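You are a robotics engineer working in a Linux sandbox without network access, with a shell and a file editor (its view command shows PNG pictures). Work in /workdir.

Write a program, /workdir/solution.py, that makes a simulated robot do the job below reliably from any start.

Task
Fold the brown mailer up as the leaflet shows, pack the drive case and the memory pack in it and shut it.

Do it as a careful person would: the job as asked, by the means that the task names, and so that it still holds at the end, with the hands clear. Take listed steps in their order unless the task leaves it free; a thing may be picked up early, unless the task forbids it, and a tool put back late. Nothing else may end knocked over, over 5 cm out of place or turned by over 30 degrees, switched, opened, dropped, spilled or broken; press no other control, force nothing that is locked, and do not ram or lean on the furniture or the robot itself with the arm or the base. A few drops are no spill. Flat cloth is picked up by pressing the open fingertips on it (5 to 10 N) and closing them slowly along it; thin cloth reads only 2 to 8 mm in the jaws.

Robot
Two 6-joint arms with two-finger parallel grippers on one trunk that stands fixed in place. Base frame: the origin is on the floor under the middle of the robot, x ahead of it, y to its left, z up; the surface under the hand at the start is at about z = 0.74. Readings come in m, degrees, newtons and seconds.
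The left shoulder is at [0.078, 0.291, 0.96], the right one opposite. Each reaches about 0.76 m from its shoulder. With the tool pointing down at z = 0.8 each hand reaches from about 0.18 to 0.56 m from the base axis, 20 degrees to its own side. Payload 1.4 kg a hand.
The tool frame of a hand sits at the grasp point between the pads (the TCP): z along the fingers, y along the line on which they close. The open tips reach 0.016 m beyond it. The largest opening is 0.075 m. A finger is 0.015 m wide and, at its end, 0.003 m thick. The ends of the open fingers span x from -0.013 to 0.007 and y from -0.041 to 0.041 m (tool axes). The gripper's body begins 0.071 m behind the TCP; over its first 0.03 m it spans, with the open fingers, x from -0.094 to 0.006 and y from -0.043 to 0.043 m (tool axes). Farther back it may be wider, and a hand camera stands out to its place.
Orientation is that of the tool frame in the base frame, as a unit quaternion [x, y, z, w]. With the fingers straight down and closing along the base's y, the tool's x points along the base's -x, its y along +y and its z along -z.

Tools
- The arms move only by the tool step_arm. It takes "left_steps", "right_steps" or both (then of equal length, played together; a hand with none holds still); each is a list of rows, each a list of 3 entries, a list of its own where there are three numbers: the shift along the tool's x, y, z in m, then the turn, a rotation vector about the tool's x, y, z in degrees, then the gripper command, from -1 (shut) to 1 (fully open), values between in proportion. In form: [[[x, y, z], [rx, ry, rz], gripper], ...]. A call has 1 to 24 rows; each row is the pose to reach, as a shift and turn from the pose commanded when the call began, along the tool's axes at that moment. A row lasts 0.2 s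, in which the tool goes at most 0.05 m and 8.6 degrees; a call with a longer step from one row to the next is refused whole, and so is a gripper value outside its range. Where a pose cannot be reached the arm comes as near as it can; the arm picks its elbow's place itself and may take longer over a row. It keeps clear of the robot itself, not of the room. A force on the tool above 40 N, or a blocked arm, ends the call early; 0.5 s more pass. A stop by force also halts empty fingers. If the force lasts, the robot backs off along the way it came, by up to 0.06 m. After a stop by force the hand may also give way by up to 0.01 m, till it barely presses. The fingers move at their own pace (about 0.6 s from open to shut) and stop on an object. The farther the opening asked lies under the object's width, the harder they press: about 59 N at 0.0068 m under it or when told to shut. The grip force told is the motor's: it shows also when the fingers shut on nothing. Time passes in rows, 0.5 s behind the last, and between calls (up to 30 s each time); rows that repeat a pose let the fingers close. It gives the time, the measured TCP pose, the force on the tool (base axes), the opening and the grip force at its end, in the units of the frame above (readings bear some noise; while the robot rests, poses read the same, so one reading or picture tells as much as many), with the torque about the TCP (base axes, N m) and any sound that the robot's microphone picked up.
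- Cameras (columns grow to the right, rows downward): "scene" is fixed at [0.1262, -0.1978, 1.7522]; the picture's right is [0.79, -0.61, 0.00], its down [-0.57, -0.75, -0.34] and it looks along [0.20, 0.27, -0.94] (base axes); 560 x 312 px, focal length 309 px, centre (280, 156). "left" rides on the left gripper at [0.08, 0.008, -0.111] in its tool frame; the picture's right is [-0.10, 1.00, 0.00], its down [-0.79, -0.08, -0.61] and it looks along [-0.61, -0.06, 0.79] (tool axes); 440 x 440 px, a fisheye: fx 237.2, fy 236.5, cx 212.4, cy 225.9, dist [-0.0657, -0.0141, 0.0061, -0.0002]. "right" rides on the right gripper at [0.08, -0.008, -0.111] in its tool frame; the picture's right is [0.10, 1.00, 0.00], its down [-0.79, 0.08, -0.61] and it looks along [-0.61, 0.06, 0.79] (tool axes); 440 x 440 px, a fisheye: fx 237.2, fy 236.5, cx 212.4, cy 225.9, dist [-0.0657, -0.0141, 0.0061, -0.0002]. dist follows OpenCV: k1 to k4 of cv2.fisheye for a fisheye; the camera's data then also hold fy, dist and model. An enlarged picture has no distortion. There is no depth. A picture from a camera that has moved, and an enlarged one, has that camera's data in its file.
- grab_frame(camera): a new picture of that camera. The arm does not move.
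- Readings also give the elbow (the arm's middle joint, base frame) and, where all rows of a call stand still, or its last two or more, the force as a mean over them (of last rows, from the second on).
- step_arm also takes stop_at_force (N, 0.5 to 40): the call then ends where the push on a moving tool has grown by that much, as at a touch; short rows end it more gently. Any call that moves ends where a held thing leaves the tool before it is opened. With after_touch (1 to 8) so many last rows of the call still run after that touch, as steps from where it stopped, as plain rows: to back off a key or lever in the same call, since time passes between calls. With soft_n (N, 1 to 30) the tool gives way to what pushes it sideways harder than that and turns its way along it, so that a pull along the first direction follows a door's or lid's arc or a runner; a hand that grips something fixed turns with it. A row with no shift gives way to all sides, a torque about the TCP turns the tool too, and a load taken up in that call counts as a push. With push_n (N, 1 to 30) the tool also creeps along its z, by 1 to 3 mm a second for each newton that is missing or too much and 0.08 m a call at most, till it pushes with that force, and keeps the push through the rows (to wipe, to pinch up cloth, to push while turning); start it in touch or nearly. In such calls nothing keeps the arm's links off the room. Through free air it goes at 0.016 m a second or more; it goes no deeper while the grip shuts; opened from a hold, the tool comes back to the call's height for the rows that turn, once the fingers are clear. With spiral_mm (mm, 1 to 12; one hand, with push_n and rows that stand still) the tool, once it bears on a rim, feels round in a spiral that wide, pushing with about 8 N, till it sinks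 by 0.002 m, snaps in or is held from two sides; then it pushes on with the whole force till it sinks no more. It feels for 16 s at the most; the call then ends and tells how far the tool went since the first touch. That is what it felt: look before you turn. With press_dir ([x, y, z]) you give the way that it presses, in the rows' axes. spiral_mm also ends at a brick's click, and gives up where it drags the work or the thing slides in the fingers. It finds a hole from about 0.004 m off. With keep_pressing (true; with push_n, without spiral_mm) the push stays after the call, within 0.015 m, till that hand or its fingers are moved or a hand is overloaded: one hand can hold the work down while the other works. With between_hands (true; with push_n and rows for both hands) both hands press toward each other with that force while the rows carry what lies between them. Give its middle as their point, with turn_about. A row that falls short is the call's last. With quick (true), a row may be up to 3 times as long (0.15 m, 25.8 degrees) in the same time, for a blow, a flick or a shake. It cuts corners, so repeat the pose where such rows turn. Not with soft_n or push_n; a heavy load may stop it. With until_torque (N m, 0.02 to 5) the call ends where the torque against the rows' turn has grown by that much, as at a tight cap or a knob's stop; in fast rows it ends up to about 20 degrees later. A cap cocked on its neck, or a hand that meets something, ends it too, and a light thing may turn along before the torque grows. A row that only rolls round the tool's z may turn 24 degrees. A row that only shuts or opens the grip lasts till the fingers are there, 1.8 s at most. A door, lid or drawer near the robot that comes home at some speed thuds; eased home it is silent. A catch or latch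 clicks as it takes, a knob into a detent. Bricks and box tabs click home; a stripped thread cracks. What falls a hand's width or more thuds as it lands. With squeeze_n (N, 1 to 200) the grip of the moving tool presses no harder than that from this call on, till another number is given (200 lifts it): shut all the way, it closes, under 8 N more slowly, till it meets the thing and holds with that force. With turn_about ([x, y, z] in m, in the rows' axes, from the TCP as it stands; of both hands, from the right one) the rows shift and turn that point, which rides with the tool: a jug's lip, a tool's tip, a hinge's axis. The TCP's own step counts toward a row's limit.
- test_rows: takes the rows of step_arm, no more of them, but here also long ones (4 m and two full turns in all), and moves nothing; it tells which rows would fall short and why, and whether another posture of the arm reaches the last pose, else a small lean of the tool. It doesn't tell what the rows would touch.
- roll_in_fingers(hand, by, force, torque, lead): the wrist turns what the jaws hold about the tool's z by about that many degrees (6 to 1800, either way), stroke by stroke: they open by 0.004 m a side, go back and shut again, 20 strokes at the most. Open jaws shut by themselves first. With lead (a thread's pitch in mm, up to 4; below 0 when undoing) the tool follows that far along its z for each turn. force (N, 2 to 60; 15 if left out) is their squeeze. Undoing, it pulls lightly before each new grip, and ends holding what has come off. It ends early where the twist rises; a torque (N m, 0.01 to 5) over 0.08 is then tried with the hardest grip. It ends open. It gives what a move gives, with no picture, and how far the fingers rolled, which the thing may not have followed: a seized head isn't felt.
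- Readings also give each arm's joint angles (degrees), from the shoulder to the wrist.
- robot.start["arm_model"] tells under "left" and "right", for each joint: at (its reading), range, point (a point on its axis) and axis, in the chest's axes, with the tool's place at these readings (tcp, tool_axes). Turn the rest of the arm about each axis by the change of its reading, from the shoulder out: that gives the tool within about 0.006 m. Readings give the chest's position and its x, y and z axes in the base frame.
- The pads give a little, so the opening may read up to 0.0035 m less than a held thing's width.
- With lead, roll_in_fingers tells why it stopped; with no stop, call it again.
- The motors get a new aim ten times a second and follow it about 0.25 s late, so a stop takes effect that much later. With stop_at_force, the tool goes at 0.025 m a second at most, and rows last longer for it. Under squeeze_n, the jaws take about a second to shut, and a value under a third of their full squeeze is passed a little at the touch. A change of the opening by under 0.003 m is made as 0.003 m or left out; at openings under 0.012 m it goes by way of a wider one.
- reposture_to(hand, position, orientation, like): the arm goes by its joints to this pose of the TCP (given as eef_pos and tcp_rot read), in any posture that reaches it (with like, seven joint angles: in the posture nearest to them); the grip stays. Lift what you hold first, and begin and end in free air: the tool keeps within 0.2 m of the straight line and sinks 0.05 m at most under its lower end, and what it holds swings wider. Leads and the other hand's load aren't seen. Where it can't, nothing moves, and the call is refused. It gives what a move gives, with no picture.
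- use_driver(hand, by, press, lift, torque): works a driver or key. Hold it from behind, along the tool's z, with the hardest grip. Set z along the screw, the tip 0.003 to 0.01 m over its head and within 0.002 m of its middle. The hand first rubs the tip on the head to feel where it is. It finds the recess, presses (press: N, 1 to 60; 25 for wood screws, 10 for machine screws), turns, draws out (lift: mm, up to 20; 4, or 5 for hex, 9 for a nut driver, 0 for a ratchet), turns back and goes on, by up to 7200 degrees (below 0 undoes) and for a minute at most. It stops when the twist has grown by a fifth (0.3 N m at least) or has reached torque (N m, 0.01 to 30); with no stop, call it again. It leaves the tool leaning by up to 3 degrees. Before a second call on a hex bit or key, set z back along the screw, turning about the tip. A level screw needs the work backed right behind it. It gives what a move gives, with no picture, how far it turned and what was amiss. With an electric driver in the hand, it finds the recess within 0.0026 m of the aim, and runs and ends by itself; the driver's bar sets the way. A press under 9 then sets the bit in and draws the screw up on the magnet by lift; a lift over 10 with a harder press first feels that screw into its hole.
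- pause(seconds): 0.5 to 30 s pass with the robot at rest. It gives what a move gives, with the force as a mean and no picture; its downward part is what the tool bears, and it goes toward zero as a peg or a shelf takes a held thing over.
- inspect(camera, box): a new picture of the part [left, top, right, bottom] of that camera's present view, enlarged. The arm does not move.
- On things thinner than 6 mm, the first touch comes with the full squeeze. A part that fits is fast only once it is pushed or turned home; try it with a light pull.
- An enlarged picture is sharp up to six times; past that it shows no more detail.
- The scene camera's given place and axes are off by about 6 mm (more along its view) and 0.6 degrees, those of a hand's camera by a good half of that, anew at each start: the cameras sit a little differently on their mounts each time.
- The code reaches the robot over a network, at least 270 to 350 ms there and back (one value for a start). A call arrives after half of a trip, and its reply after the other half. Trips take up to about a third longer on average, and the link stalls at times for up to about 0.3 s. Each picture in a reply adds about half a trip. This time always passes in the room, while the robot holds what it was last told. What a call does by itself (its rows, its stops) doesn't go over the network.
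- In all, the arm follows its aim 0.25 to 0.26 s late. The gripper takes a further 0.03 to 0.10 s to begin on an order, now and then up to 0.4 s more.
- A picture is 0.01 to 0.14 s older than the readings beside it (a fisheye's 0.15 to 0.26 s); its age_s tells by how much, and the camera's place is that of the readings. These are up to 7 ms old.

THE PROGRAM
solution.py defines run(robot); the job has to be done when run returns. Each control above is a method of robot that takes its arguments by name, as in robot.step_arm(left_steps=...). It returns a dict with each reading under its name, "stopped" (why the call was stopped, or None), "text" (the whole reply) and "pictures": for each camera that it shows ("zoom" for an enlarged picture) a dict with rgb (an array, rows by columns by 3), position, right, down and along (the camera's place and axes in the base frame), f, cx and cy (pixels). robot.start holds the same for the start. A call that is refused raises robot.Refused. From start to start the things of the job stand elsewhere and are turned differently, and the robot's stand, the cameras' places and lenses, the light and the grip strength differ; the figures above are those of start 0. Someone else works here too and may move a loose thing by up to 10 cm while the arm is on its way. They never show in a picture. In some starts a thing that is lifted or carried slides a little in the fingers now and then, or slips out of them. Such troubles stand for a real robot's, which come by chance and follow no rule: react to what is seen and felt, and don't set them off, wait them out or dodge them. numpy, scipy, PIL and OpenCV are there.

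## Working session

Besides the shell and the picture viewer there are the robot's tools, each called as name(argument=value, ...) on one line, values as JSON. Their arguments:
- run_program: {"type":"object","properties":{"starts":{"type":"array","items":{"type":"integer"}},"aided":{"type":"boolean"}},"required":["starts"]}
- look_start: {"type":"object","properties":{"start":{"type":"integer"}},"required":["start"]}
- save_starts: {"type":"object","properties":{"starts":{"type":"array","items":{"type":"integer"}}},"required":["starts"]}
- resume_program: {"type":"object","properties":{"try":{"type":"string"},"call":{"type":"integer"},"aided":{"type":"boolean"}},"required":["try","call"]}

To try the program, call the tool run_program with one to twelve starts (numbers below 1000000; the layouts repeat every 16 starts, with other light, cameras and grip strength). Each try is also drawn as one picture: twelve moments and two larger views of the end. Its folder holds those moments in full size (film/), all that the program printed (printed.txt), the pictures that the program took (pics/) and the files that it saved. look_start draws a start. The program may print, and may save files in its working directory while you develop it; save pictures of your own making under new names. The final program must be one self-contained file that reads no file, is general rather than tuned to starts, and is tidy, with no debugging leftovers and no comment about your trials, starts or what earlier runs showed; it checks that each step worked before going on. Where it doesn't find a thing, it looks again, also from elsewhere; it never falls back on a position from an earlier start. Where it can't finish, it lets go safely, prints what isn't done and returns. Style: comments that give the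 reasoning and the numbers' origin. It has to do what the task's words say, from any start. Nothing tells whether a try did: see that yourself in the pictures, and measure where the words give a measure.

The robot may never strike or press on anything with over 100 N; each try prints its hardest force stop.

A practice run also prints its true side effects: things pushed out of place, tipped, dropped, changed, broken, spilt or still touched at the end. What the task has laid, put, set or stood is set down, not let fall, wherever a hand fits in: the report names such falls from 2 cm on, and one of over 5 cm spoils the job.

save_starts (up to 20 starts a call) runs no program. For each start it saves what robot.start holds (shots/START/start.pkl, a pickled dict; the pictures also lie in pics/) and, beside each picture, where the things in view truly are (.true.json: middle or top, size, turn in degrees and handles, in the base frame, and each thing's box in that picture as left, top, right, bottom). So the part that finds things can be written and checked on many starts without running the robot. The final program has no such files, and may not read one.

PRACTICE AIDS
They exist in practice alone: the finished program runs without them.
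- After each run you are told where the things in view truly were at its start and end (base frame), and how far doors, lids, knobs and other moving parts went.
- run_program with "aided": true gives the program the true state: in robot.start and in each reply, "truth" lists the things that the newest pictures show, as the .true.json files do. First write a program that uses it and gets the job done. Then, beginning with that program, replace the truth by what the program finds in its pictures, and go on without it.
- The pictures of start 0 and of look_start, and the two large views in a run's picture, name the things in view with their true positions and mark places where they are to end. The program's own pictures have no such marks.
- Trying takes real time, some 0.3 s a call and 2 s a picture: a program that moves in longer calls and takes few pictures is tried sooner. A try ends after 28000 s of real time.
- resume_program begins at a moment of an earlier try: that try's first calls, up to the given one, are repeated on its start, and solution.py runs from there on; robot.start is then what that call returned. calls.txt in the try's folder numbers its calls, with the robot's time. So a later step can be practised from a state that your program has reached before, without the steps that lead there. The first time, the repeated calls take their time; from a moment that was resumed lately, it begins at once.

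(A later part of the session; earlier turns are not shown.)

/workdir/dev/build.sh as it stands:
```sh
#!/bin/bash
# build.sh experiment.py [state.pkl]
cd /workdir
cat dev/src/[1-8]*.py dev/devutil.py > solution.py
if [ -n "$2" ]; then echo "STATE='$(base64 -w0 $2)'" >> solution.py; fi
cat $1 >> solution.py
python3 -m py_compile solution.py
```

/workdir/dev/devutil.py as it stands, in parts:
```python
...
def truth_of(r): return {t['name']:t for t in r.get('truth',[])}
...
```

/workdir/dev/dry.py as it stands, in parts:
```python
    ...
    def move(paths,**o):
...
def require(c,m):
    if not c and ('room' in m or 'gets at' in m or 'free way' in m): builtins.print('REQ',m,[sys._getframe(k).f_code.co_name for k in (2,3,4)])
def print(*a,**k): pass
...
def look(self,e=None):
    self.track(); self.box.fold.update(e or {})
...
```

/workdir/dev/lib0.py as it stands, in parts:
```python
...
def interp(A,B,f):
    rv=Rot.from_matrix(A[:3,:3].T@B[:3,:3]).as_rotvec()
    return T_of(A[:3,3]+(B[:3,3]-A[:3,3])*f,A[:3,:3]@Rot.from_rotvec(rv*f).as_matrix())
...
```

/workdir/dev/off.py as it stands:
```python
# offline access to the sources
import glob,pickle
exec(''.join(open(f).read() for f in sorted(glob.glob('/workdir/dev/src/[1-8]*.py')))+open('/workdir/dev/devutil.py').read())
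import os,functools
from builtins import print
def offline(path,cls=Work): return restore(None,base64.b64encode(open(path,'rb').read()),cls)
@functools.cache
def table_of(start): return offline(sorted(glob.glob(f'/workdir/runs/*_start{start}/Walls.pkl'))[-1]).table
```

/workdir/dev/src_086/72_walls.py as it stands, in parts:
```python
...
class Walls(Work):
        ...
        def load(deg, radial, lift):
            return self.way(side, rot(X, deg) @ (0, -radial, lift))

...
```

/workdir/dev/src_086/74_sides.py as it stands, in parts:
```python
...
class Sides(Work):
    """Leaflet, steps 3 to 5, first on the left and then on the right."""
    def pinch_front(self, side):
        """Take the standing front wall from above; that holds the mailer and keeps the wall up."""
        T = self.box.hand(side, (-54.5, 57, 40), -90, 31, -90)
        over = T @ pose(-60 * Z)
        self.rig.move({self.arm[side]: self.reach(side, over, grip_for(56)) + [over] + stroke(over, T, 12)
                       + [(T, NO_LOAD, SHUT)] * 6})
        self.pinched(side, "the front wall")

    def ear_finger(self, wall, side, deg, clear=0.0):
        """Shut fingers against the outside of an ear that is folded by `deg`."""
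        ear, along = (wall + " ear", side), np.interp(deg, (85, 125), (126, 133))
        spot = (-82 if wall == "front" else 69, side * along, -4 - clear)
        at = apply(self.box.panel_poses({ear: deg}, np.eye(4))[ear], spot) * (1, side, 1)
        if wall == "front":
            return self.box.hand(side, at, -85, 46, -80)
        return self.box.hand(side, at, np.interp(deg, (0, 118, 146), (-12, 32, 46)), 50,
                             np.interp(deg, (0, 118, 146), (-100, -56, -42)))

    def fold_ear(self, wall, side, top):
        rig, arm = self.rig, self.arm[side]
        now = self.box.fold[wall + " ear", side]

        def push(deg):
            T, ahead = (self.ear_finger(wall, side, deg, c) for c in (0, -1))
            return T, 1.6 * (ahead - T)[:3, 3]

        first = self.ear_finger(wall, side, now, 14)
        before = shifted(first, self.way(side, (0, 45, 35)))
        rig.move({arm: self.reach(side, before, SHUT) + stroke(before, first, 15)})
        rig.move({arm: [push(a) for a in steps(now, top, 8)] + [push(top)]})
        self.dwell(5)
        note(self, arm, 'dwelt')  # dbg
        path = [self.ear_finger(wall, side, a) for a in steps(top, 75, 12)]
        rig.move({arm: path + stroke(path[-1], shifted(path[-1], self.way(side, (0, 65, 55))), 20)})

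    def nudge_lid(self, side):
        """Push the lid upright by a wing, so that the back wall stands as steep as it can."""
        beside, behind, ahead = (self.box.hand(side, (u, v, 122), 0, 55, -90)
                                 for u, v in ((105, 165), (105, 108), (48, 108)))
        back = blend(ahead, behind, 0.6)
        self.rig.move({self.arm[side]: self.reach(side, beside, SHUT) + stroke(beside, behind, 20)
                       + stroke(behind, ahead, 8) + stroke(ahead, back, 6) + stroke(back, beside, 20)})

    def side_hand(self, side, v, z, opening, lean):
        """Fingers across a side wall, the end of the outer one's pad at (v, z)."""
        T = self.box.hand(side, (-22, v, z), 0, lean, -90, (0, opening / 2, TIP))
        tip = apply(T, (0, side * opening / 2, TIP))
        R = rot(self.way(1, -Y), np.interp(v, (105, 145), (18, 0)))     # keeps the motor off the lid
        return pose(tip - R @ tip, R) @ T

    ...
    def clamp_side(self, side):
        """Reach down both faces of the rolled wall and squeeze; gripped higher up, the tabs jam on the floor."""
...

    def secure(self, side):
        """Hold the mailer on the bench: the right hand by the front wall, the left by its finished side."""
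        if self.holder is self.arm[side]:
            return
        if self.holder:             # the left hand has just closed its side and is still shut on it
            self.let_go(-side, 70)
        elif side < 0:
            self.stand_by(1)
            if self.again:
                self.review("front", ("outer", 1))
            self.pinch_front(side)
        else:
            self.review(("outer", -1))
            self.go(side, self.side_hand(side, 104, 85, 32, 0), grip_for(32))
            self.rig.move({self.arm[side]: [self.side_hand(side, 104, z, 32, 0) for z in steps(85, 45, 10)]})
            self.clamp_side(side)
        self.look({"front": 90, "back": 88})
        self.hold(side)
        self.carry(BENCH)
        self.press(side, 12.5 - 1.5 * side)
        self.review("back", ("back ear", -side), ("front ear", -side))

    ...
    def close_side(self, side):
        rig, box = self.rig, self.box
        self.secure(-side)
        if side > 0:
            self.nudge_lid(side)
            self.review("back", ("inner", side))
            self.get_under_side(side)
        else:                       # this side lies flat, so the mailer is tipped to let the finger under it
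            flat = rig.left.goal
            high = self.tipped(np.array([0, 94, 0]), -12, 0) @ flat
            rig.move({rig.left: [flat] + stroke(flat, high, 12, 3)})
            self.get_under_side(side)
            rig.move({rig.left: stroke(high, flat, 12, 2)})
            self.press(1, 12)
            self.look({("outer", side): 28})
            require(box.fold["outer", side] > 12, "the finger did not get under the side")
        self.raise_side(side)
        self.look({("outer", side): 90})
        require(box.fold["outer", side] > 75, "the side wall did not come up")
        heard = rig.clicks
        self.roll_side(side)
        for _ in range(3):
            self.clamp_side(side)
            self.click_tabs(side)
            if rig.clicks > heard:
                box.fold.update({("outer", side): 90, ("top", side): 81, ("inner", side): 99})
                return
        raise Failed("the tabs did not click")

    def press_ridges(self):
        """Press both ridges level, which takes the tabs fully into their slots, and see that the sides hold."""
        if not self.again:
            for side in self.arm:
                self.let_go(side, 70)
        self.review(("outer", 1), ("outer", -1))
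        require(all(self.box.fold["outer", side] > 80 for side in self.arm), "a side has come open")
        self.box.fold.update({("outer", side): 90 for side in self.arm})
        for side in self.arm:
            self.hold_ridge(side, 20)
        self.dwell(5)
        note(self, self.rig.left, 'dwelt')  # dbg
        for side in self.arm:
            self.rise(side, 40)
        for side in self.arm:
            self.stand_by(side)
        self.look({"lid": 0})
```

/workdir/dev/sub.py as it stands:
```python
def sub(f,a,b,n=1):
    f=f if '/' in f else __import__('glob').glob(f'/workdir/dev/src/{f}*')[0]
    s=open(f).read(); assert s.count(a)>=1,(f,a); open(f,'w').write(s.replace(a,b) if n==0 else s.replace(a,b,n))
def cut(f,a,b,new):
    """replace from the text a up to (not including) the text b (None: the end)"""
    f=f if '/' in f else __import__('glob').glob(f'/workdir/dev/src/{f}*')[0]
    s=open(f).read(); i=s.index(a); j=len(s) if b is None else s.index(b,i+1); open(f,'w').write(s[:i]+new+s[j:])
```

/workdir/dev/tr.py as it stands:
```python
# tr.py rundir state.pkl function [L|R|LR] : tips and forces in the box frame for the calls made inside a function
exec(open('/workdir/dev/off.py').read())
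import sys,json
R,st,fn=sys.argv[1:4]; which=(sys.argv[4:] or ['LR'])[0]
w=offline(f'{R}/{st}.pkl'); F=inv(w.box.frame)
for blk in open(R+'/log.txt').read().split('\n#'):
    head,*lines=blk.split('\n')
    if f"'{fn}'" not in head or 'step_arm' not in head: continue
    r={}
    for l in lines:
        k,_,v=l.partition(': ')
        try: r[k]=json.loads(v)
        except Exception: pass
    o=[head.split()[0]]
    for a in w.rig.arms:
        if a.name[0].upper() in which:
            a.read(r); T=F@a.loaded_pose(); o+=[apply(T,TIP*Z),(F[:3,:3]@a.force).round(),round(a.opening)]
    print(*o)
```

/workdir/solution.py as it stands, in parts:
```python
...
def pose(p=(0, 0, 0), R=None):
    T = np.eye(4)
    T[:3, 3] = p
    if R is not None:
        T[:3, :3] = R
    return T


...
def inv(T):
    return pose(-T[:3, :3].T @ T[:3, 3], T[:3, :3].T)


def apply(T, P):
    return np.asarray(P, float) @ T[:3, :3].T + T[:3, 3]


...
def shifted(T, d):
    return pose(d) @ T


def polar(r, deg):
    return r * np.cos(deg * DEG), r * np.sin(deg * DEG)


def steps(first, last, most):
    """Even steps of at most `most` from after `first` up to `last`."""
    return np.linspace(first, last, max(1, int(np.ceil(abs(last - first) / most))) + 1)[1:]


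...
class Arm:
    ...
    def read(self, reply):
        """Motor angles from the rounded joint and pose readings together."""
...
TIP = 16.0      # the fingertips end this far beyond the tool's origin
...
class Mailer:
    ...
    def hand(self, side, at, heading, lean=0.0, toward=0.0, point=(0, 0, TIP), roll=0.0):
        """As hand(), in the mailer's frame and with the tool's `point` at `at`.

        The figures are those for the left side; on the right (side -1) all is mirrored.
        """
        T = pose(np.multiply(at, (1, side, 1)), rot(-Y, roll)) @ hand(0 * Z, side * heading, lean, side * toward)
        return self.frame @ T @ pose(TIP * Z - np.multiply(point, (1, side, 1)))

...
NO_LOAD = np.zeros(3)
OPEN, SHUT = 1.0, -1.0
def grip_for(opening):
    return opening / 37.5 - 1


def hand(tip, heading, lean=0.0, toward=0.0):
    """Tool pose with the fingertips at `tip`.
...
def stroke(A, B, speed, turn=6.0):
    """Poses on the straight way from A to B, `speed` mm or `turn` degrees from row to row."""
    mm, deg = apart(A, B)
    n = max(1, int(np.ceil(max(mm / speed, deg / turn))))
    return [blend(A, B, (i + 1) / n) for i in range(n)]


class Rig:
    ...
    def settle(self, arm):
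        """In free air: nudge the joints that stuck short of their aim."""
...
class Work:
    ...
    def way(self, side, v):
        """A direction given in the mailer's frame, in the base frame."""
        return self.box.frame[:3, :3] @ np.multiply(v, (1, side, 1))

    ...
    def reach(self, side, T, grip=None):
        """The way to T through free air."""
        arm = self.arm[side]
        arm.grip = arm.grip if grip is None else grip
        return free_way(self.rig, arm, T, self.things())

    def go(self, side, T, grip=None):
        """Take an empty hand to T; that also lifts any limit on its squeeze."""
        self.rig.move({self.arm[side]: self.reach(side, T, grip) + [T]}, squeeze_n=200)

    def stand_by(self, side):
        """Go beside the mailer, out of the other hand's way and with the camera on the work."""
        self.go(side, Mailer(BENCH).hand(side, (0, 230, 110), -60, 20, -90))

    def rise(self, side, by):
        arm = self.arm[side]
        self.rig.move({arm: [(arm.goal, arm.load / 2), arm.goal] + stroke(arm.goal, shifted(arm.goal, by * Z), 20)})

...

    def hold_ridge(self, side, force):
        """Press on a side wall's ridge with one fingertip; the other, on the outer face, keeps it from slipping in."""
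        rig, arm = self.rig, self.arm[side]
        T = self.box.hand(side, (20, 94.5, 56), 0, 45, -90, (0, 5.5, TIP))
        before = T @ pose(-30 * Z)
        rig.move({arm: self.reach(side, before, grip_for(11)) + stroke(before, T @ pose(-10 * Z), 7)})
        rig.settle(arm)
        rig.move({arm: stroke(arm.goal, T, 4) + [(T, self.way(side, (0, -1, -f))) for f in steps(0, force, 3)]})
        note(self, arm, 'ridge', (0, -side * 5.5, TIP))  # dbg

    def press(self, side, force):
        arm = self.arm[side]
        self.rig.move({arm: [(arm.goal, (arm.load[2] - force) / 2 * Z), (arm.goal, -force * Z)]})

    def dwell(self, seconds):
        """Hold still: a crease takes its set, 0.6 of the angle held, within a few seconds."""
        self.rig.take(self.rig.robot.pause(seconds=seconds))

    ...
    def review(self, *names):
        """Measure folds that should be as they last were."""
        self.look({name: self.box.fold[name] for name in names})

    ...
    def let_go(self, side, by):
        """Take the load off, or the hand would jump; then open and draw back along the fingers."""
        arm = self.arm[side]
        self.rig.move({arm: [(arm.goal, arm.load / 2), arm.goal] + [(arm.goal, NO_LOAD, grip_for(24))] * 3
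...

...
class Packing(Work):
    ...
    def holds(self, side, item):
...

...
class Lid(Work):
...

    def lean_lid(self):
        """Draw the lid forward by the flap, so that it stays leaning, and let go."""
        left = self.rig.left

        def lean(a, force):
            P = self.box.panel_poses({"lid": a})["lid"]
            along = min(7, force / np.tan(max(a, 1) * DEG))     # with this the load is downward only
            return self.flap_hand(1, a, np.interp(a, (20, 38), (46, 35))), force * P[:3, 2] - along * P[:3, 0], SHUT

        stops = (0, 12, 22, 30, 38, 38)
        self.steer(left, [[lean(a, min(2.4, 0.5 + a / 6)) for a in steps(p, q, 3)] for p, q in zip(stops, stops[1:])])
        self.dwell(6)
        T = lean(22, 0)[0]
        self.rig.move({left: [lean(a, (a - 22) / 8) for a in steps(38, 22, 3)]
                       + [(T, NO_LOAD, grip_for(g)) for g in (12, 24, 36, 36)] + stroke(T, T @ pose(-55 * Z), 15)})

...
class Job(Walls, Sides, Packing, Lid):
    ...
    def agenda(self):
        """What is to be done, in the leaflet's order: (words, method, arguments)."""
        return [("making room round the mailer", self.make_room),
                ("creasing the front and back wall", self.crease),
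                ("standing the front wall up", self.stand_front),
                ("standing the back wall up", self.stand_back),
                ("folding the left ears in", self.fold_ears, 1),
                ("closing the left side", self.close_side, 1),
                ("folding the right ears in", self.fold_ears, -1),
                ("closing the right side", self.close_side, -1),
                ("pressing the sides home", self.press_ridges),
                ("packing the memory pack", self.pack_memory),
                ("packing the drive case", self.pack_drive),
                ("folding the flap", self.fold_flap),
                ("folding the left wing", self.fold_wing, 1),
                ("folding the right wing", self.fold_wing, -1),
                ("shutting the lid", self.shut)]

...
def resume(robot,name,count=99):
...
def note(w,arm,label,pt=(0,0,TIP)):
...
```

```bash
cd /workdir && export OMP_NUM_THREADS=1; python3 - <<'E'
import pickle,glob
for d in sorted(glob.glob('runs/085_start*'))+['runs/086_start105']:
    o=[]
    for f in sorted(glob.glob(d+'/look*.pkl'))[-8:]:
        x=pickle.load(open(f,'rb'))
        o.append(f"{x['label'][4:12]}:{x['fold'].get('floor')}/{x['fold'].get(('top',-1))}")
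    print(d[-3:],*o)
E
for s in 100 101 104; do python3 dev/tr.py runs/085_start$s shut shut R | sed -n '3,30p' | awk 'NR%4==1'; echo; done; awk '/--- fold_wingR/{f=1} f{print}' runs/086_start105/out.txt | cut -c1-200 | head -20
```

```text
100 fold_fla:0/80.5 hand_ove:0/80.5 fold_win:0/80.6 hand_ove:0/80.6 fold_win:0/80.6 review+2:0/80.7 shut+15:0/81.2 review+2:0/81.4
101 fold_fla:0/80.9 hand_ove:0/80.9 fold_win:0/80.9 hand_ove:0/80.9 fold_win:0/80.9 review+2:0/81.0 shut+15:0/81.0 review+2:0/81.1
102 fold_fla:0/79.7 hand_ove:0/79.7 fold_win:0/79.7 hand_ove:0/79.7 fold_win:0/79.7 review+2:0/79.7 shut+15:0/79.7 review+2:0/79.7
104 fold_fla:0/79.7 hand_ove:0/79.7 fold_win:0/79.7 hand_ove:0/79.7 fold_win:0/79.7 review+2:0/79.7 shut+15:0/79.7 review+2:0/79.8
106 fold_fla:0/80.4 hand_ove:0/80.5 fold_win:0/80.5 hand_ove:0/80.5 fold_win:0/80.5 review+2:0/80.5 shut+15:0/80.5 review+2:0/80.6
107 fold_fla:0/80.4 hand_ove:0/80.4 fold_win:0/80.5 hand_ove:0/80.5 fold_win:0/80.5 review+2:0/82.2 shut+15:0/82.3 review+2:0/82.4
108 fold_win:0/79.7 review+2:0/79.7 shut+15:0/79.7 review+2:0/79.8 shut+3:0/79.8 review+2:0/79.8 shut+15:0/79.8 review+2:0/79.8
109 fold_fla:0/79.6 hand_ove:0/79.7 fold_win:0/79.7 hand_ove:0/79.7 fold_win:0/79.7 review+2:0/84.3 shut+15:0/85.5 review+2:0/85.6
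111 slide+6:0/0.6 review+2:0/0.6 slide+6:0/0.6 slide+6:0/0.6 slide+6:0/0.6 slide+6:0/0.6 review+2:0/0.6 slide+6:0/0.6
114 review+2:0/83.1 shut+15:0/83.8 shut+3:0/83.7 review+2:0/83.7 shut+15:0/83.8 shut+3:0/83.8 review+2:0/83.8 shut+15:0/84.8
105 fold_win:0/82.5 hand_ove:0/82.5 take_fla:0/82.5 hand_ove:0/82.5 fold_win:0/82.5 review+2:0/84.9 shut+15:0/86.6 review+2:0/86.6
408 [ 19.3 -97.4  68.1] [ 0.  0. -0.] 8
412 [ 18.4 -89.1  61.1] [ 0. -2. 20.] 10
420 [ 17.8 -89.   60.7] [-2. -1. 18.] 10
424 [ 18.  -89.1  60.7] [-1. -2. 19.] 10
428 [ 17.4 -89.1  60.5] [-2. -1. 18.] 10
435 [ 18.5 -89.   60.8] [ 0. -1. 19.] 10
440 [ 18.3 -88.6 100.6] [ 0.  0. -1.] 8

397 [ 21.3 -96.9  67.8] [ 1.  0. -0.] 8
401 [ 19.8 -89.   61.4] [-0. -0. 17.] 10
406 [ 19.5 -88.7  61.9] [-0.  0. 19.] 10
413 [ 19.5 -89.   61.3] [-0. -0. 18.] 10
417 [ 19.4 -89.2  60.9] [-0. -1. 16.] 10
424 [ 19.5 -88.7  61.9] [-1. -0. 19.] 10
429 [ 19.3 -88.8  61.6] [-1. -0. 18.] 10

403 [ 19.1 -97.3  67.4] [-3.  0.  0.] 7
407 [ 17.6 -91.6  61.3] [ 1. -2. 20.] 8
412 [ 17.2 -91.7  60.9] [ 0. -1. 19.] 8
419 [ 17.6 -91.8  60.8] [ 1. -1. 18.] 8
423 [ 17.5 -91.8  60.5] [ 1. -2. 18.] 8
430 [ 17.5 -91.6  60.8] [ 1. -1. 19.] 8
435 [ 17.6 -91.6  60.9] [ 1. -1. 19.] 8

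--- fold_wingR t=814 call 414
L34 Job.hand_over+4 [409.2  -4.2   9.7] err [-0.1 -0.2  0.1] lid:-1(+3) flap:46(-1) q 0.9 | 
      way right 8 -inf [ -70 -150  220]
Trouble in folding the right wing: the right hand has no free way.
  TROUBLE at ['fold_wing', 'reach', 'free_way'] call 421
L35 Job.take_flap+3 [409.2  -5.5   9.9] err [ 0.5 -1.4  0.2] lid:-1 flap:51 q 0.89 | 
L36 Job.hand_over+4 [409.4  -5.2  10. ] err [-0.3 -0.3  0.2] lid:0(+3) flap:43(-3) q 0.88 | 
      way right 8 -1.8 [ -70 -150  220]
   bent 150 147 F2.2 [ 41.8 -37.4  99.6] [ 3. -3. -1.] flap=49 wingR=148
   dwelt 30.099999999999998 [ 40.2 -38.3  99.3] [ 2. -2. -1.] 
L37 Job.fold_wing+14 [408.1  -5.    9.7] err [ 0.5  0.2 -0.1] lid:-1(+3) flap:51(+2) wingR:88(+0) q 0.85 | wingR=87
--- shut t=890 call 450
   ridge [ 18.3 -86.7  62.7] [ 1. -1. 18.] 
   [-1.8  1.3 -3.9] [ 24.7  23.4 177.2] [ 1. -3.  8.] back=91 lid=8
   [-1.3  0.6 -4.1] [  5.7  24.2 170.4] [-0. -2.  8.] lid=18
   [-0.2  0.9 -3.6] [ -9.   24.1 163.1] [-1. -2.  7.] lid=26 flap=42
   [-0.9 -1.  -3.4] [-20.4  25.8 154.3] [-0. -2.  7.] lid=34 flap=37
   [ 1.   0.4 -2.2] [-22.5  24.8 153. ] [-1. -2.  7.] 
L38 Job.review+2 [407.   -4.6   9.8] err [-0.8  0.6  0.1] lid:21(+3) q 0.86 | lid=19 flap=51 topR=85 innerR=94
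   [ 1.6 -0.2  2.9] [ 12.   15.5 161.2] [ 0. -1.  1.] lid=22 flap=66
```

```bash
cd /workdir && awk '/--- pack_memory/{f=1} f{print}' runs/086_start108/out.txt | cut -c1-200 | head -50; awk '/--- pack_memory/{f=1} /--- fold_flap/{f=0} f{print}' runs/086_start105/out.txt | cut -c1-200
```

```text
--- pack_memory t=597 call 302
over memory pack [ 484.1 -358.9    8.9] 0.73 [-2.4 -1.9 -1.4]
   memory pack 43.0 [ -51.  -324.6    2.9] [1. 0. 1.] 
L26 Job.put+14 [462.  -32.5  13. ] err [-1.2  0.4 -0.1]  q 0.9 | back=90
   over [ -0.1 -29.2  26.4] [ 0.  0. -1.] 
   down [ -2.1 -28.7   5.2] [-2. -0.  5.] 
L27 Job.lies_inside+4 [465.3 -37.9  13. ] err [-0.6 -0.1  0.1]  q 0.75 | 
  in box memory pack [ -1.6 -51.    0.6] 0.751 0
  in box drive case [161.7 250.   97.6] 0.748 0
inside [ -1.2 -50.2  -0. ] 0.7 [ 0.3  0.  -0.3]
--- pack_drive t=666 call 342
over drive case [570.6 238.  -70. ] 0.85 [ 2.3 -4.4 -0.3]
   drive case 37.699999999999996 [163.2 244.6  -0.5] [-0.  0.  1.] 
L28 Job.put+14 [466.2 -38.   13.1] err [ 0.4 -0.1  0.3]  q 0.8 | 
   over [ 9.6 30.8 27.7] [-1.  2. -0.] 
   low [ 7.2 35.5 10.7] [-1.  2.  2.] 
   down [ 9.3 27.6 11.5] [-1.  3.  4.] 
      way left 3 -inf [-70 150 220]
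Trouble in packing the drive case: the left hand has no free way.
  TROUBLE at ['pack_drive', 'lies_inside', 'go', 'reach', 'free_way'] call 370
      way left 14 -inf [-70 150 220]
Trouble in packing the drive case: the left hand has no free way.
  TROUBLE at ['pack_drive', 'fell_inside', 'lies_inside', 'go', 'reach', 'free_way'] call 376
L29 Job.lies_inside+4 [465.3 -38.   13. ] err [-0.6 -1.  -0. ]  q 0.87 | 
  in box memory pack [ -1.5 -52.7   0.4] 0.751 0
  in box drive case [  9.9  21.6 -89.6] 0.751 0
inside [ 10.4  21.7 -89.5] 0.83 [-0.1 -0.4  0.2]
--- fold_flap t=761 call 388
      way right 5 -inf [ -70 -150  220]
Trouble in folding the flap: the right hand has no free way.
  TROUBLE at ['fold_flap', 'go', 'reach', 'free_way'] call 388
L30 Job.review+2 [466.1 -37.3  12.9] err [ 0.2 -0.2  0. ] lid:2(+1) flap:-1(-1) q 0.93 | 
      way right 5 -inf [ -70 -150  220]
Trouble in folding the flap: the right hand has no free way.
  TROUBLE at ['fold_flap', 'go', 'reach', 'free_way'] call 397
L31 Job.review+2 [466.  -37.1  12.9] err [0.3 0.1 0. ] lid:2 flap:-1 q 0.91 | 
      way right 5 -inf [ -70 -150  220]
Trouble in folding the flap: the right hand has no free way.
  TROUBLE at ['fold_flap', 'go', 'reach', 'free_way'] call 406
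L32 Job.review+2 [465.9 -37.1  12.9] err [0.1 0.1 0. ] lid:2 flap:-1 q 0.9 | 
      way right 5 -inf [ -70 -150  220]
Trouble in folding the flap: the right hand has no free way.
  TROUBLE at ['fold_flap', 'go', 'reach', 'free_way'] call 415
Not done: folding the flap, folding the left wing, folding the right wing, shutting the lid.
--- pack_memory t=622 call 309
over memory pack [ 317.4 -462.8   69.6] 0.78 [ 0.9  0.  -0.2]
   memory pack 43.1 [-181.2 -436.5    3.4] [-0. -1.  2.] back=89 lid=-2
L27 Job.put+14 [412.3  -2.1  10.8] err [-0.2 -0.2  0.1]  q 0.87 | 
   over [  3.4 -27.9  28.7] [1. 0. 0.] 
   down [  2.7 -28.4  10.7] [-2. -1.  8.] 
L28 Job.lies_inside+4 [414.7  -6.6  10.8] err [-1.  -1.  -0.1]  q 0.85 | 
  in box memory pack [  -1.7  -51.8 -179.6] 0.751 0
  in box drive case [-53.9 312.  -20.6] 0.748 0
inside [ -1.6 -48.6   0.2] 0.78 [-0.4  1.4  0.2]
--- pack_drive t=700 call 351
over drive case [304.9 291.7  -9.5] 0.74 [-0.7 -0.6  0.7]
   drive case 37.6 [-50.5 312.5   1.5] [ 1. -0.  0.] 
L29 Job.put+14 [414.1  -5.1  11. ] err [-1.4  0.6  0.2]  q 0.85 | 
   over [10.8 29.2 28.9] [ 1. -2. -2.] 
   low [ 7.  35.2  8.5] [-1.  1.  1.] 
   down [ 9.8 27.   8.7] [-1.  2.  2.] 
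L30 Job.lies_inside+4 [413.4  -2.2  10.7] err [-1.2 -0.   0.1]  q 0.7 | 
  in box memory pack [ -2.5 -50.6 179.2] 0.751 0
  in box drive case [  7.8  24.8 -89.8] 0.751 0
inside [  8.5  22.5 -89.2] 0.8 [-0.2 -1.5  0.7]
```

```bash
cd /workdir && export OMP_NUM_THREADS=1
grep -h -A1 "close_sideL" runs/085*/out.txt runs/086*/out.txt | grep -o "back:[0-9]*([-+0-9]*)" | tr '\n' ' '
python3 - <<'E'
exec(open('dev/sub.py').read())
cut('70','    def hold_ridge','    def press(','')
sub('78','''    def lean_lid(self):''','''    def hold_ridge(self, side, force):
        """Press on a side wall's outer edge, which finds its way between the slightly open tips."""
        rig, arm = self.rig, self.arm[side]
        T = self.box.hand(side, (20, 95, 58.5), 0, 45, -90, (0, 4, TIP))
        before = T @ pose(-30 * Z)
        rig.move({arm: self.reach(side, before, grip_for(8)) + stroke(before, T @ pose(-10 * Z), 7)})
        rig.settle(arm)
        rig.move({arm: stroke(arm.goal, T, 4) + [(T, self.way(side, (0, -1.5, -f))) for f in steps(0, force, 3)]})

    def lean_lid(self):''')
cut('74','    def nudge_lid','    def side_hand','''    def nudge_lid(self, side):
        """Push the lid upright by a wing, so that the back wall stands as steep as it can."""
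        def at(deg, v=108):
            u, z = polar(123, deg)
            return self.box.hand(side, (54 + u, v, z), 0, 55, -90)

        first = self.box.fold["back"] - 15
        beside = at(first, 165)
        self.rig.move({self.arm[side]: self.reach(side, beside, SHUT) + stroke(beside, at(first), 20)
                       + [at(a) for a in (*steps(first, 93, 4), *steps(93, 77, 3))] + stroke(at(77), at(68, 165), 20)})

''')
cut('74','    def secure','        self.look({"front": 90','''    def press_ridge(self, side):
        """Press the ridge level by its inner edge, which takes the tabs fully into their slots."""
        rig, arm = self.rig, self.arm[side]
        over, T = (self.side_hand(side, 89.5, z, 3, 0) for z in (78, 64))
        self.let_go(side, 68)
        rig.move({arm: stroke(arm.goal, over, 8) + [(over, NO_LOAD, grip_for(3))] * 3})
        rig.settle(arm)
        note(self, arm, f'over {arm.opening}')  # dbg
        rig.move({arm: stroke(over, T, 4) + [(T, -f * Z) for f in steps(0, 20, 3)]})
        self.dwell(5)
        note(self, arm, 'ridge')  # dbg
        self.rise(side, 25)
        note(self, arm, 'up')  # dbg
        self.box.fold.update({("outer", side): 90, ("top", side): 88, ("inner", side): 92})

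    def secure(self, side):
        """Hold the mailer on the bench: the right hand by the front wall, the left by its finished side."""
        if self.holder is self.arm[side]:
            return
        if side < 0:
            self.stand_by(1)
            if self.again:
                self.review("front", ("outer", 1))
            self.pinch_front(side)
        else:
            if self.again:
                self.review(("outer", -1))
            self.go(side, self.side_hand(side, 104, 88, 32, 0), grip_for(32))
            self.rig.move({self.arm[side]: [self.side_hand(side, 104, z, 32, 0) for z in steps(88, 45, 10)]})
            self.clamp_side(side)
            if self.holder:
                self.let_go(-side, 70)
''')
sub('74','''                box.fold.update({("outer", side): 90, ("top", side): 81, ("inner", side): 99})
                return''','''                return''')
cut('74','    def press_ridges',None,'''    def seat_side(self, side):
        self.secure(-side)
        self.press_ridge(side)

    def let_stand(self):
        """Let go, and see that the sides hold by themselves."""
        if self.holder:
            self.let_go(1, 70)
        for side in self.arm:
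            self.stand_by(side)
        self.look({"lid": 0, ("outer", 1): 90, ("outer", -1): 90})
        require(all(self.box.fold["outer", side] > 80 for side in self.arm), "a side has come open")
        self.box.fold.update({("outer", side): 90 for side in self.arm})


''')
sub('74','''        self.let_go(side, 68)
        rig.move({arm: stroke(arm.goal, over, 8) + [(over, NO_LOAD, grip_for(3))] * 3})''','''        self.box.fold.update({("outer", side): 90, ("top", side): 88, ("inner", side): 92})
        if not self.again:
            self.let_go(side, 68)
        self.secure(-side)
        self.look()
        over, T = (self.side_hand(side, 89.5, z, 3, 0) for z in (78, 64))
        rig.move({arm: self.reach(side, over, grip_for(3)) + [over] * 2})''')
sub('74','''        over, T = (self.side_hand(side, 89.5, z, 3, 0) for z in (78, 64))
        self.box.fold''','''        self.box.fold''')
sub('74','''        note(self, arm, 'up')  # dbg
        self.box.fold.update({("outer", side): 90, ("top", side): 88, ("inner", side): 92})
''','''        note(self, arm, 'up')  # dbg
''')
cut('74','    def seat_side','    def let_stand','')
sub('80','''                ("folding the right ears in"''','''                ("pressing the left side home", self.press_ridge, 1),
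                ("folding the right ears in"''')
sub('80','''("pressing the sides home", self.press_ridges),''','''("pressing the right side home", self.press_ridge, -1),
                ("seeing that the sides hold", self.let_stand),''')
E
grep -n "def let_stand" -A16 runs/085_start100/solution.py; grep -n "def press_ridge" -A22 dev/src/74_sides.py; python3 dev/dry.py 0 15
cat > dev/x2.py <<'E'
def fold_ear(self, wall, side, top):
    rig, arm = self.rig, self.arm[side]
    now = self.box.fold[wall + " ear", side]
    def push(deg):
        T, ahead = (self.ear_finger(wall, side, deg, c) for c in (0, -1))
        return T, 1.6 * (ahead - T)[:3, 3]
    first = self.ear_finger(wall, side, now, 14)
    before = shifted(first, self.way(side, (0, 45, 35)))
    rig.move({arm: self.reach(side, before, SHUT) + stroke(before, first, 15)})
    note(self,arm,'first')
    A=list(steps(now, top, 8))
    if wall=='back' and side>0:
      for i in range(0,len(A),2):
        rig.move({arm: [push(a) for a in A[i:i+2]]}); note(self,arm,f'{A[i:i+2][-1]:.0f} goal {apply(inv(self.box.frame)@arm.goal,TIP*Z)}')
        if i%4==2: rig.look(rig.right); rig.look(rig.left)
    else: rig.move({arm: [push(a) for a in A] + [push(top)]})
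    self.dwell(5)
    note(self, arm, 'dwelt')  # dbg
    path = [self.ear_finger(wall, side, a) for a in steps(top, 75, 12)]
    rig.move({arm: path + stroke(path[-1], shifted(path[-1], self.way(side, (0, 65, 55))), 20)})
Sides.fold_ear=fold_ear
def run_really(robot): resume(robot,'fold_earsL',7)
E
dev/build.sh dev/x2.py runs/086_start111/fold_earsL.pkl
```

```text
back:88(+1) back:89(+1) back:88(+1) back:88(+1) back:88(+1) back:88(+1) back:88(+1) back:87(+1) back:88(+1) back:88(+1) back:88(+1) back:88(+1) back:88(+1) back:66(+0) back:88(+1) 1841:    def let_stand(self):
1842-        """Take both hands off the finished sides and see that these hold."""
1843-        for side in self.arm:
1844-            if not self.again:
1845-                self.let_go(side, 70)
1846-            self.stand_by(side)
1847-        self.look({("outer", 1): 90, ("outer", -1): 90, "lid": 0})
1848-        require(all(self.box.fold["outer", side] > 80 for side in self.arm), "a side has come open")
1849-        self.box.fold.update({("outer", side): 90 for side in self.arm})
1850-
1851-
1852-# ------------------------------------------------------------------ the things to pack
1853-
1854-class Packing(Work):
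1855-    """Finds the two items, moves them out of the way of the folding, and lays them in the mailer."""
1856-    SQUEEZE = 20    # N: ample for things of this size, and light enough for a carton
1857-
135:    def press_ridge(self, side):
136-        """Press the ridge level by its inner edge, which takes the tabs fully into their slots."""
137-        rig, arm = self.rig, self.arm[side]
138-        self.box.fold.update({("outer", side): 90, ("top", side): 88, ("inner", side): 92})
139-        if not self.again:
140-            self.let_go(side, 68)
141-        self.secure(-side)
142-        self.look()
143-        over, T = (self.side_hand(side, 89.5, z, 3, 0) for z in (78, 64))
144-        rig.move({arm: self.reach(side, over, grip_for(3)) + [over] * 2})
145-        rig.settle(arm)
146-        note(self, arm, f'over {arm.opening}')  # dbg
147-        rig.move({arm: stroke(over, T, 4) + [(T, -f * Z) for f in steps(0, 20, 3)]})
148-        self.dwell(5)
149-        note(self, arm, 'ridge')  # dbg
150-        self.rise(side, 25)
151-        note(self, arm, 'up')  # dbg
152-
153-    def secure(self, side):
154-        """Hold the mailer on the bench: the right hand by the front wall, the left by its finished side."""
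155-        if self.holder is self.arm[side]:
156-            return
157-        if side < 0:
0 375 mem->[ 320. -284.  250.] {}
15 335 {}
```

resume_program(try="086_start111", call=168, aided=true)

```text
start 111: the program ran to its end; ended at 606 s after 153 calls; force stops 0; side effects: none; picture: runs/087_start111/film.png
truly, at the start (base frame, m): brown mailer middle [0.358, -0.137, 0.741], turned -48.0 degrees; drive case middle [0.315, 0.313, 0.748], turned -173.0 degrees; brown mailer inside top [0.361, -0.135, 0.743], turned -48.0 degrees; memory pack middle [0.293, -0.359, 0.748], turned 133.0 degrees; brown mailer left inner wall middle [0.23, 0.005, 0.741], turned to 0.0 degrees (shut 90.0, open 0.0); brown mailer left wall top middle [0.252, -0.02, 0.741], turned to 0.0 degrees (shut 90.0, open 0.0); brown mailer front wall middle [0.295, -0.193, 0.741], turned to 0.0 degrees (shut 90.0, open 0.0); brown mailer left outer wall middle [0.275, -0.045, 0.741], turned to -0.0 degrees (shut 90.0, open 0.0); brown mailer right front ear middle [0.372, -0.277, 0.741], turned to -0.0 degrees (shut 90.0, open 0.0); brown mailer left back ear middle [0.344, 0.003, 0.741], turned to 0.0 degrees (shut 90.0, open 0.0); brown mailer right outer wall middle [0.44, -0.23, 0.741], turned to -0.0 degrees (shut 90.0, open 0.0); brown mailer left front ear middle [0.22, -0.108, 0.741], turned to -0.0 degrees (shut 90.0, open 0.0); brown mailer right wall top middle [0.463, -0.255, 0.741], turned to 0.0 degrees (shut 90.0, open 0.0); brown mailer left lid wing middle [0.413, 0.052, 0.741], turned to 0.0 degrees (shut 90.0, open 0.0); brown mailer right inner wall middle [0.485, -0.28, 0.741], turned to 0.0 degrees (shut 90.0, open 0.0); brown mailer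 back wall middle [0.421, -0.081, 0.741], turned to -0.0 degrees (shut 90.0, open 0.0)
truly, at the end (base frame, m): brown mailer middle [0.422, 0.004, 0.741], turned -89.0 degrees; drive case middle [0.315, 0.313, 0.748], turned -173.0 degrees; brown mailer inside top [0.426, 0.004, 0.743], turned -89.0 degrees; memory pack middle [0.293, -0.359, 0.748], turned 133.0 degrees; brown mailer left lid wing middle [0.475, 0.11, 0.855], turned to 1.3 degrees (shut 90.0, open 0.0); brown mailer right lid wing middle [0.48, -0.099, 0.855], turned to 0.0 degrees (shut 90.0, open 0.0); brown mailer left wall top middle [0.42, 0.094, 0.803], turned to 80.7 degrees (shut 90.0, open 0.0); brown mailer right wall top middle [0.424, -0.086, 0.803], turned to 80.7 degrees (shut 90.0, open 0.0); brown mailer left outer wall middle [0.42, 0.098, 0.772], turned to 89.6 degrees (shut 90.0, open 0.0); brown mailer left inner wall middle [0.42, 0.091, 0.774], turned to 98.5 degrees (shut 90.0, open 0.0); brown mailer right outer wall middle [0.425, -0.089, 0.772], turned to 89.6 degrees (shut 90.0, open 0.0); brown mailer right inner wall middle [0.424, -0.082, 0.774], turned to 98.6 degrees (shut 90.0, open 0.0); brown mailer lid middle [0.478, 0.006, 0.855], turned to 0.7 degrees (shut 90.0, open 0.0); brown mailer tuck flap middle [0.478, 0.006, 0.934], turned to 0.3 degrees (shut 90.0, open 0.0); brown mailer back wall middle [0.477, 0.006, 0.772], turned to 88.9 degrees (shut 90.0, open 0.0); brown mailer front wall middle [0.368, 0.003, 0.772], turned to 89.1 degrees (shut 90.0, open 0.0)
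truly, parts that move: brown mailer left inner wall turns from 90 (shut) to 0 (open) degrees: 0 at the start, 0 to 109.8 on the way, 98.5 at the end; brown mailer left wall top turns from 90 (shut) to 0 (open) degrees: 0 at the start, 0 to 97.9 on the way, 80.7 at the end; brown mailer front wall turns from 90 (shut) to 0 (open) degrees: 0 at the start, 0 to 145.3 on the way, 89.1 at the end; brown mailer left outer wall turns from 90 (shut) to 0 (open) degrees: -0 at the start, -0.1 to 90.4 on the way, 89.6 at the end; brown mailer right front ear turns from 90 (shut) to 0 (open) degrees: -0 at the start, -24.7 to 143.6 on the way, 89.5 at the end; brown mailer left back ear turns from 90 (shut) to 0 (open) degrees: 0 at the start, -23.1 to 143.8 on the way, 89.5 at the end; brown mailer right outer wall turns from 90 (shut) to 0 (open) degrees: -0 at the start, -0 to 90.4 on the way, 89.6 at the end; brown mailer left front ear turns from 90 (shut) to 0 (open) degrees: -0 at the start, -24.7 to 144.3 on the way, 89.5 at the end
The mailer is folded, packed and shut.
```

```bash
cd /workdir && cut -c1-170 runs/087_start111/out.txt | grep -v "^   [0-9]* \[" 
```

```text
--- fold_earsL t=0 call 0
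L1 Job.secure+17 [363.4   3.1 -26.9] err [-1.6  0.1  0.1] front:90(-0) back:86(+1) q 0.84 | front=90 back=86 feL=-11 topL=4 innerL=11 feR=-11 beR=-10
L2 Job.review+2 [417.7  -2.2  -0.4] err [-1.3 -0.  -0.2] back:85(+1) beL:-10 feL:-11 q 0.82 | 
   first [ 78.  121.5  13.7] [-3. -0.  2.] beL=-10
   6 goal [ 56.8 126.4  16.2] [ 50.6 125.3   6.7] [ 2. -1. -2.] beL=23
   22 goal [ 47.  125.5  17. ] [ 48.3 125.3  11.4] [ 5.  0. -2.] beL=26
   37 goal [ 37.9 122.   17.8] [ 39.  122.2  12.9] [ 3.  1. -1.] beL=40
   53 goal [ 30.  116.1  18.4] [ 29.3 115.5  15.7] [ 3.  1. -1.] beL=57
   68 goal [ 23.9 108.4  18.9] [ 22.2 106.9  16.9] [ 3.  2. -1.] beL=72
   84 goal [20.1 99.3 19.2] [19.  98.4 17.9] [ 2.  1. -1.] beL=85
   99 goal [16.5 89.1 19.5] [15.8 87.4 18.7] [ 2.  1. -1.] beL=100
   115 goal [15.7 77.5 19.6] [15.4 75.5 19.4] [-1.  0. -2.] back=83 beL=115
   130 goal [19.1 66.2 19.3] [20.6 65.3 20.9] [ 1.  1. -1.] beL=128
   146 goal [26.8 57.4 18.7] [30.2 56.3 24. ] [-1. -0.  1.] back=76 beL=144
   dwelt [30.9 56.5 24.2] [0. 0. 1.] 
L3 Job.fold_ears+7 [417.2  -2.3  -0. ] err [-1.1 -0.7 -0.1] beL:90(+5) back:77(+1) q 0.9 | beL=84
   first [-82.6 122.1  27.9] [0. 1. 1.] 
   dwelt [-22.2  59.5  30.6] [3. 0. 0.] feL=144
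L4 Job.fold_ears+7 [418.2  -1.7   0.2] err [-0.1  0.1  0.1] feL:91(+6) back:77(+1) q 0.86 | feL=84
--- close_sideL t=405 call 44
L5 Job.review+2 [418.1  -1.9   0.1] err [-0.1 -0.2 -0.1] back:88(+1) innerL:4(-7) q 0.88 | back=87
L6 Job.close_side+17 [418.5  -3.1   0.3] err [ 0.2 -1.3  0.2] outerL:91(+0) q 0.85 | feL=90 beL=90 outerL=90
   up [-29.4  88.1  82.8] [ 1. -0. -0.] topL=7
   deep [-23.2  94.   17. ] [-1. -0.  3.] innerL=57
   shut 8.3 [-22.1  88.7  17.5] [ 1. -1.  1.] topL=70 innerL=110
heard: click, click
--- press_ridgeL t=455 call 70
L7 Job.press_ridge+7 [417.3  -3.7  -0.3] err [-1.5  1.1  0.1]  q 0.8 | 
   over 3.1 [-20.8  88.   77.1] [ 2. -2. -0.] 
   ridge [-19.6  87.4  67.3] [-1.  0. 21.] 
   up [-21.4  88.   88.5] [ 1. -1. -1.] 
--- fold_earsR t=474 call 81
   deep [-27.7  97.5  12.4] [-0.  0.  1.] 
   shut 8.5 [-24.9  88.5  12.1] [ 2. -2.  1.] 
L8 Job.secure+17 [418.   -4.9  -0.6] err [-0.1 -0.5  0.3] front:91(-0) back:89(+1) q 0.83 | 
L9 Job.review+2 [420.7  -4.1  -0.2] err [ 1.5 -0.4  0.2] back:89(+1) beR:-9 feR:-12(-1) q 0.77 | 
   first [  82.9 -122.8   20.6] [ 2. -0. -0.] 
   dwelt [ 26.8 -58.4  17.4] [-1. -1.  0.] beR=142
L10 Job.fold_ears+7 [421.5  -4.3   0.2] err [ 1.2 -0.6  0.1] beR:84(+1) back:89 q 0.87 | beR=83
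   first [ -80.5 -123.5   30.1] [ 0. -1.  1.] 
   dwelt [-23.7 -62.5  29.9] [ 2. -0.  0.] feR=143
L11 Job.fold_ears+7 [422.8  -2.9   1.1] err [ 0.5 -0.4  0.4] feR:80(-3) back:89 q 0.83 | feR=84
--- close_sideR t=529 call 108
L12 Job.close_side+14 [422.2   0.7   0.8] err [0.1 0.2 0.6] outerR:30(+2) q 0.81 | outerR=28 topR=9 innerR=8
L13 Job.close_side+17 [421.8   0.9   0.6] err [-0.3  0.5  0.3] outerR:91(+0) q 0.88 | feR=90 beR=90 outerR=90 topR=1 innerR=1
   up [-29.5 -91.3  82.5] [-2. -0.  1.] topR=4
   deep [-19.5 -93.6  21.3] [-0.  1.  2.] innerR=54
   shut 8.5 [-16.9 -86.6  21.2] [2. 3. 3.] topR=74 innerR=106
heard: click, click
--- press_ridgeR t=575 call 136
L14 Job.press_ridge+7 [422.9   2.6   0.6] err [ 0.1 -0.1 -0.1]  q 0.81 | 
   over 3.1 [-22.1 -88.9  76.5] [ 1.  0. -0.] 
   ridge [-22.1 -87.8  66. ] [-0. -0. 19.] innerR=99
   up [-23.5 -88.7  86.8] [ 0.  1. -2.] 
--- let_stand t=595 call 147
L15 Job.let_stand+6 [420.8   3.    1.4] err [-0.7 -0.2  0.2] lid:1 outerL:89(-1) outerR:88(-1) q 0.93 | innerL=98
The mailer is folded, packed and shut.
```

```bash
cd /workdir && export OMP_NUM_THREADS=1; head -3 runs/087_start111/calls.txt; tail -20 runs/087_start111/calls.txt | tr '\n' ';'; python3 - <<'E'
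exec(open('dev/sub.py').read())
sub('74','''        spot = (-82 if wall == "front" else 69, side * along, -4 - clear)''','''        # Past a right angle the push would lay the back wall over, so by then the finger is low down.
        spot = (-82 if wall == "front" else np.interp(deg, (50, 115), (80, 70)), side * along, -4 - clear)''')
sub('74','''            self.review("back", ("inner", side))
''','''            self.look({"back": 87, ("inner", side): box.fold["inner", side]})
            require(box.fold["back"] > 80, "the back wall has sunk back")
''')
E
cat > dev/x2.py <<'E'
def press_ridge(self, side):
    rig, arm = self.rig, self.arm[side]
    self.box.fold.update({("outer", side): 90, ("top", side): 88, ("inner", side): 92})
    self.let_go(side, 68)
    self.look()
    for v in (89.5,87.5):
        over, T = (self.side_hand(side, v, z, 3, 0) for z in (78, 64))
        rig.move({arm: self.reach(side, over, grip_for(3)) + [over] * 2})
        rig.settle(arm)
        rig.move({arm: stroke(over, T, 4) + [(T, -f * Z) for f in steps(0, 15, 3)]})
        for f in (18,21,24,27,30):
            rig.move({arm:[(T,-f*Z)]*3}); Tr=truth_of(rig.reply)
            note(self,arm,f"{f} {Tr['brown mailer right wall top']['now']} {Tr['brown mailer right inner wall']['now']}")
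        rig.look(rig.right); rig.look(rig.left)
        rig.move({arm:[(T,-20*Z)]})
        self.rise(side, 25); Tr=truth_of(rig.reply)
        note(self,arm,f"up {Tr['brown mailer right wall top']['now']} {Tr['brown mailer right inner wall']['now']}")
Sides.press_ridge=press_ridge
def run_really(robot): resume(robot,'press_ridgeR',1)
E
dev/build.sh dev/x2.py runs/087_start111/press_ridgeR.pkl
```

```text
1 3.4 s step_arm
2 3.6 s grab_frame
3 7.7 s step_arm
302 572.5 s step_arm;303 574.1 s step_arm;304 575.3 s step_arm;305 578.3 s step_arm;306 578.5 s inspect;307 579.0 s grab_frame;308 579.4 s grab_frame;309 581.2 s step_arm;310 582.2 s step_arm;311 583.2 s step_arm;312 584.2 s step_arm;313 587.2 s step_arm;314 593.0 s pause;315 594.6 s step_arm;316 597.6 s step_arm;317 600.6 s step_arm;318 604.5 s step_arm;319 604.8 s inspect;320 605.2 s grab_frame;321 605.7 s grab_frame;
```

resume_program(try="087_start111", call=304, aided=true)

```text
start 111: the program ran to its end; ended at 615 s after 32 calls; force stops 0; side effects: mailer left side is still touched; mailer left inner is still touched; picture: runs/088_start111/film.png
truly, at the start (base frame, m): brown mailer middle [0.358, -0.137, 0.741], turned -48.0 degrees; drive case middle [0.315, 0.313, 0.748], turned -173.0 degrees; brown mailer inside top [0.361, -0.135, 0.743], turned -48.0 degrees; memory pack middle [0.293, -0.359, 0.748], turned 133.0 degrees; brown mailer left inner wall middle [0.23, 0.005, 0.741], turned to 0.0 degrees (shut 90.0, open 0.0); brown mailer left wall top middle [0.252, -0.02, 0.741], turned to 0.0 degrees (shut 90.0, open 0.0); brown mailer front wall middle [0.295, -0.193, 0.741], turned to 0.0 degrees (shut 90.0, open 0.0); brown mailer left outer wall middle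 [0.275, -0.045, 0.741], turned to -0.0 degrees (shut 90.0, open 0.0); brown mailer right front ear middle [0.372, -0.277, 0.741], turned to -0.0 degrees (shut 90.0, open 0.0); brown mailer left back ear middle [0.344, 0.003, 0.741], turned to 0.0 degrees (shut 90.0, open 0.0); brown mailer right outer wall middle [0.44, -0.23, 0.741], turned to -0.0 degrees (shut 90.0, open 0.0); brown mailer left front ear middle [0.22, -0.108, 0.741], turned to -0.0 degrees (shut 90.0, open 0.0); brown mailer right wall top middle [0.463, -0.255, 0.741], turned to 0.0 degrees (shut 90.0, open 0.0); brown mailer left lid wing middle [0.413, 0.052, 0.741], turned to 0.0 degrees (shut 90.0, open 0.0); brown mailer right inner wall middle [0.485, -0.28, 0.741], turned to 0.0 degrees (shut 90.0, open 0.0); brown mailer back wall middle [0.421, -0.081, 0.741], turned to -0.0 degrees (shut 90.0, open 0.0)
truly, at the end (base frame, m): brown mailer middle [0.424, 0.004, 0.741], turned -89.0 degrees; drive case middle [0.315, 0.313, 0.748], turned -173.0 degrees; brown mailer inside top [0.428, 0.004, 0.743], turned -89.0 degrees; memory pack middle [0.293, -0.359, 0.748], turned 133.0 degrees; brown mailer left front ear middle [0.392, 0.094, 0.771], turned to 89.8 degrees (shut 90.0, open 0.0); brown mailer left outer wall middle [0.422, 0.097, 0.772], turned to 90.3 degrees (shut 90.0, open 0.0); brown mailer left inner wall middle [0.422, 0.091, 0.774], turned to 99.7 degrees (shut 90.0, open 0.0); brown mailer left wall top middle [0.422, 0.094, 0.803], turned to 80.7 degrees (shut 90.0, open 0.0); brown mailer right wall top middle [0.425, -0.086, 0.802], turned to 93.2 degrees (shut 90.0, open 0.0); brown mailer right front ear middle [0.394, -0.086, 0.771], turned to 89.5 degrees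 (shut 90.0, open 0.0); brown mailer right inner wall middle [0.425, -0.082, 0.772], turned to 86.1 degrees (shut 90.0, open 0.0); brown mailer right outer wall middle [0.425, -0.089, 0.772], turned to 89.6 degrees (shut 90.0, open 0.0); brown mailer right lid wing middle [0.48, -0.1, 0.855], turned to 0.0 degrees (shut 90.0, open 0.0); brown mailer front wall middle [0.369, 0.003, 0.772], turned to 89.3 degrees (shut 90.0, open 0.0); brown mailer lid middle [0.479, 0.005, 0.855], turned to 0.7 degrees (shut 90.0, open 0.0); brown mailer left lid wing middle [0.477, 0.109, 0.855], turned to 1.3 degrees (shut 90.0, open 0.0)
truly, parts that move: brown mailer left inner wall turns from 90 (shut) to 0 (open) degrees: 0 at the start, 0 to 109.8 on the way, 99.7 at the end; brown mailer left wall top turns from 90 (shut) to 0 (open) degrees: 0 at the start, 0 to 97.9 on the way, 80.7 at the end; brown mailer front wall turns from 90 (shut) to 0 (open) degrees: 0 at the start, 0 to 92.1 on the way, 89.3 at the end; brown mailer left outer wall turns from 90 (shut) to 0 (open) degrees: -0 at the start, -0 to 90.4 on the way, 90.3 at the end; brown mailer right front ear turns from 90 (shut) to 0 (open) degrees: -0 at the start, -10.9 to 143.6 on the way, 89.5 at the end; brown mailer left back ear turns from 90 (shut) to 0 (open) degrees: 0 at the start, -10 to 143.8 on the way, 89.8 at the end; brown mailer right outer wall turns from 90 (shut) to 0 (open) degrees: -0 at the start, -0 to 90.4 on the way, 89.6 at the end; brown mailer left front ear turns from 90 (shut) to 0 (open) degrees: -0 at the start, -10.9 to 144.3 on the way, 89.8 at the end
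The mailer is folded, packed and shut.
```

```bash
cd /workdir && cut -c1-170 runs/088_start111/out.txt; ls runs/088_start111/pics | tail -8
```

```text
--- press_ridgeR t=0 call 0
L1 Job.press_ridge+4 [422.9   2.7   0.6] err [ 0.1 -0.1 -0.1]  q 0.82 | front=89 feL=90 beL=90 outerL=90 topL=81 innerL=100 feR=90 beR=90 outerR=90 topR=80 innerR=100
   18 88.5 91.9 [-21.3 -87.6  66. ] [ 0.  0. 18.] topR=88 innerR=92
   21 90.2 90.3 [-22.  -87.9  65.7] [ 0.  0. 21.] 
   24 91.1 89.4 [-23.2 -88.3  64.8] [ 1.  0. 24.] topR=91 innerR=89
   27 91.8 88.6 [-23.8 -88.9  63.1] [ 1.  0. 26.] 
   30 92.8 87.7 [-25.  -89.1  61.2] [ 1. -0. 27.] 
   up 91.6 87.7 [-22.6 -90.   87.6] [ 0.  0. -1.] 
   18 93.6 86.8 [-22.  -82.3  65.7] [ 1.  1. 19.] topR=94 innerR=87
   21 94.3 86.1 [-22.5 -83.5  65.4] [ 1. -0. 21.] 
   24 94.3 86.1 [-24.7 -83.7  64.1] [ 1.  1. 24.] 
   27 94.3 86.1 [-24.4 -83.8  63.6] [ 2.  1. 27.] 
   30 94.3 86.1 [-25.8 -83.6  60.9] [ 3.  0. 28.] 
   up 93.2 86.1 [-24.  -83.8  88.7] [-1.  1. -1.] 
The mailer is folded, packed and shut.
366_right.json
366_right.png
367_left.json
367_left.png
380_right.json
380_right.png
381_left.json
381_left.png
```

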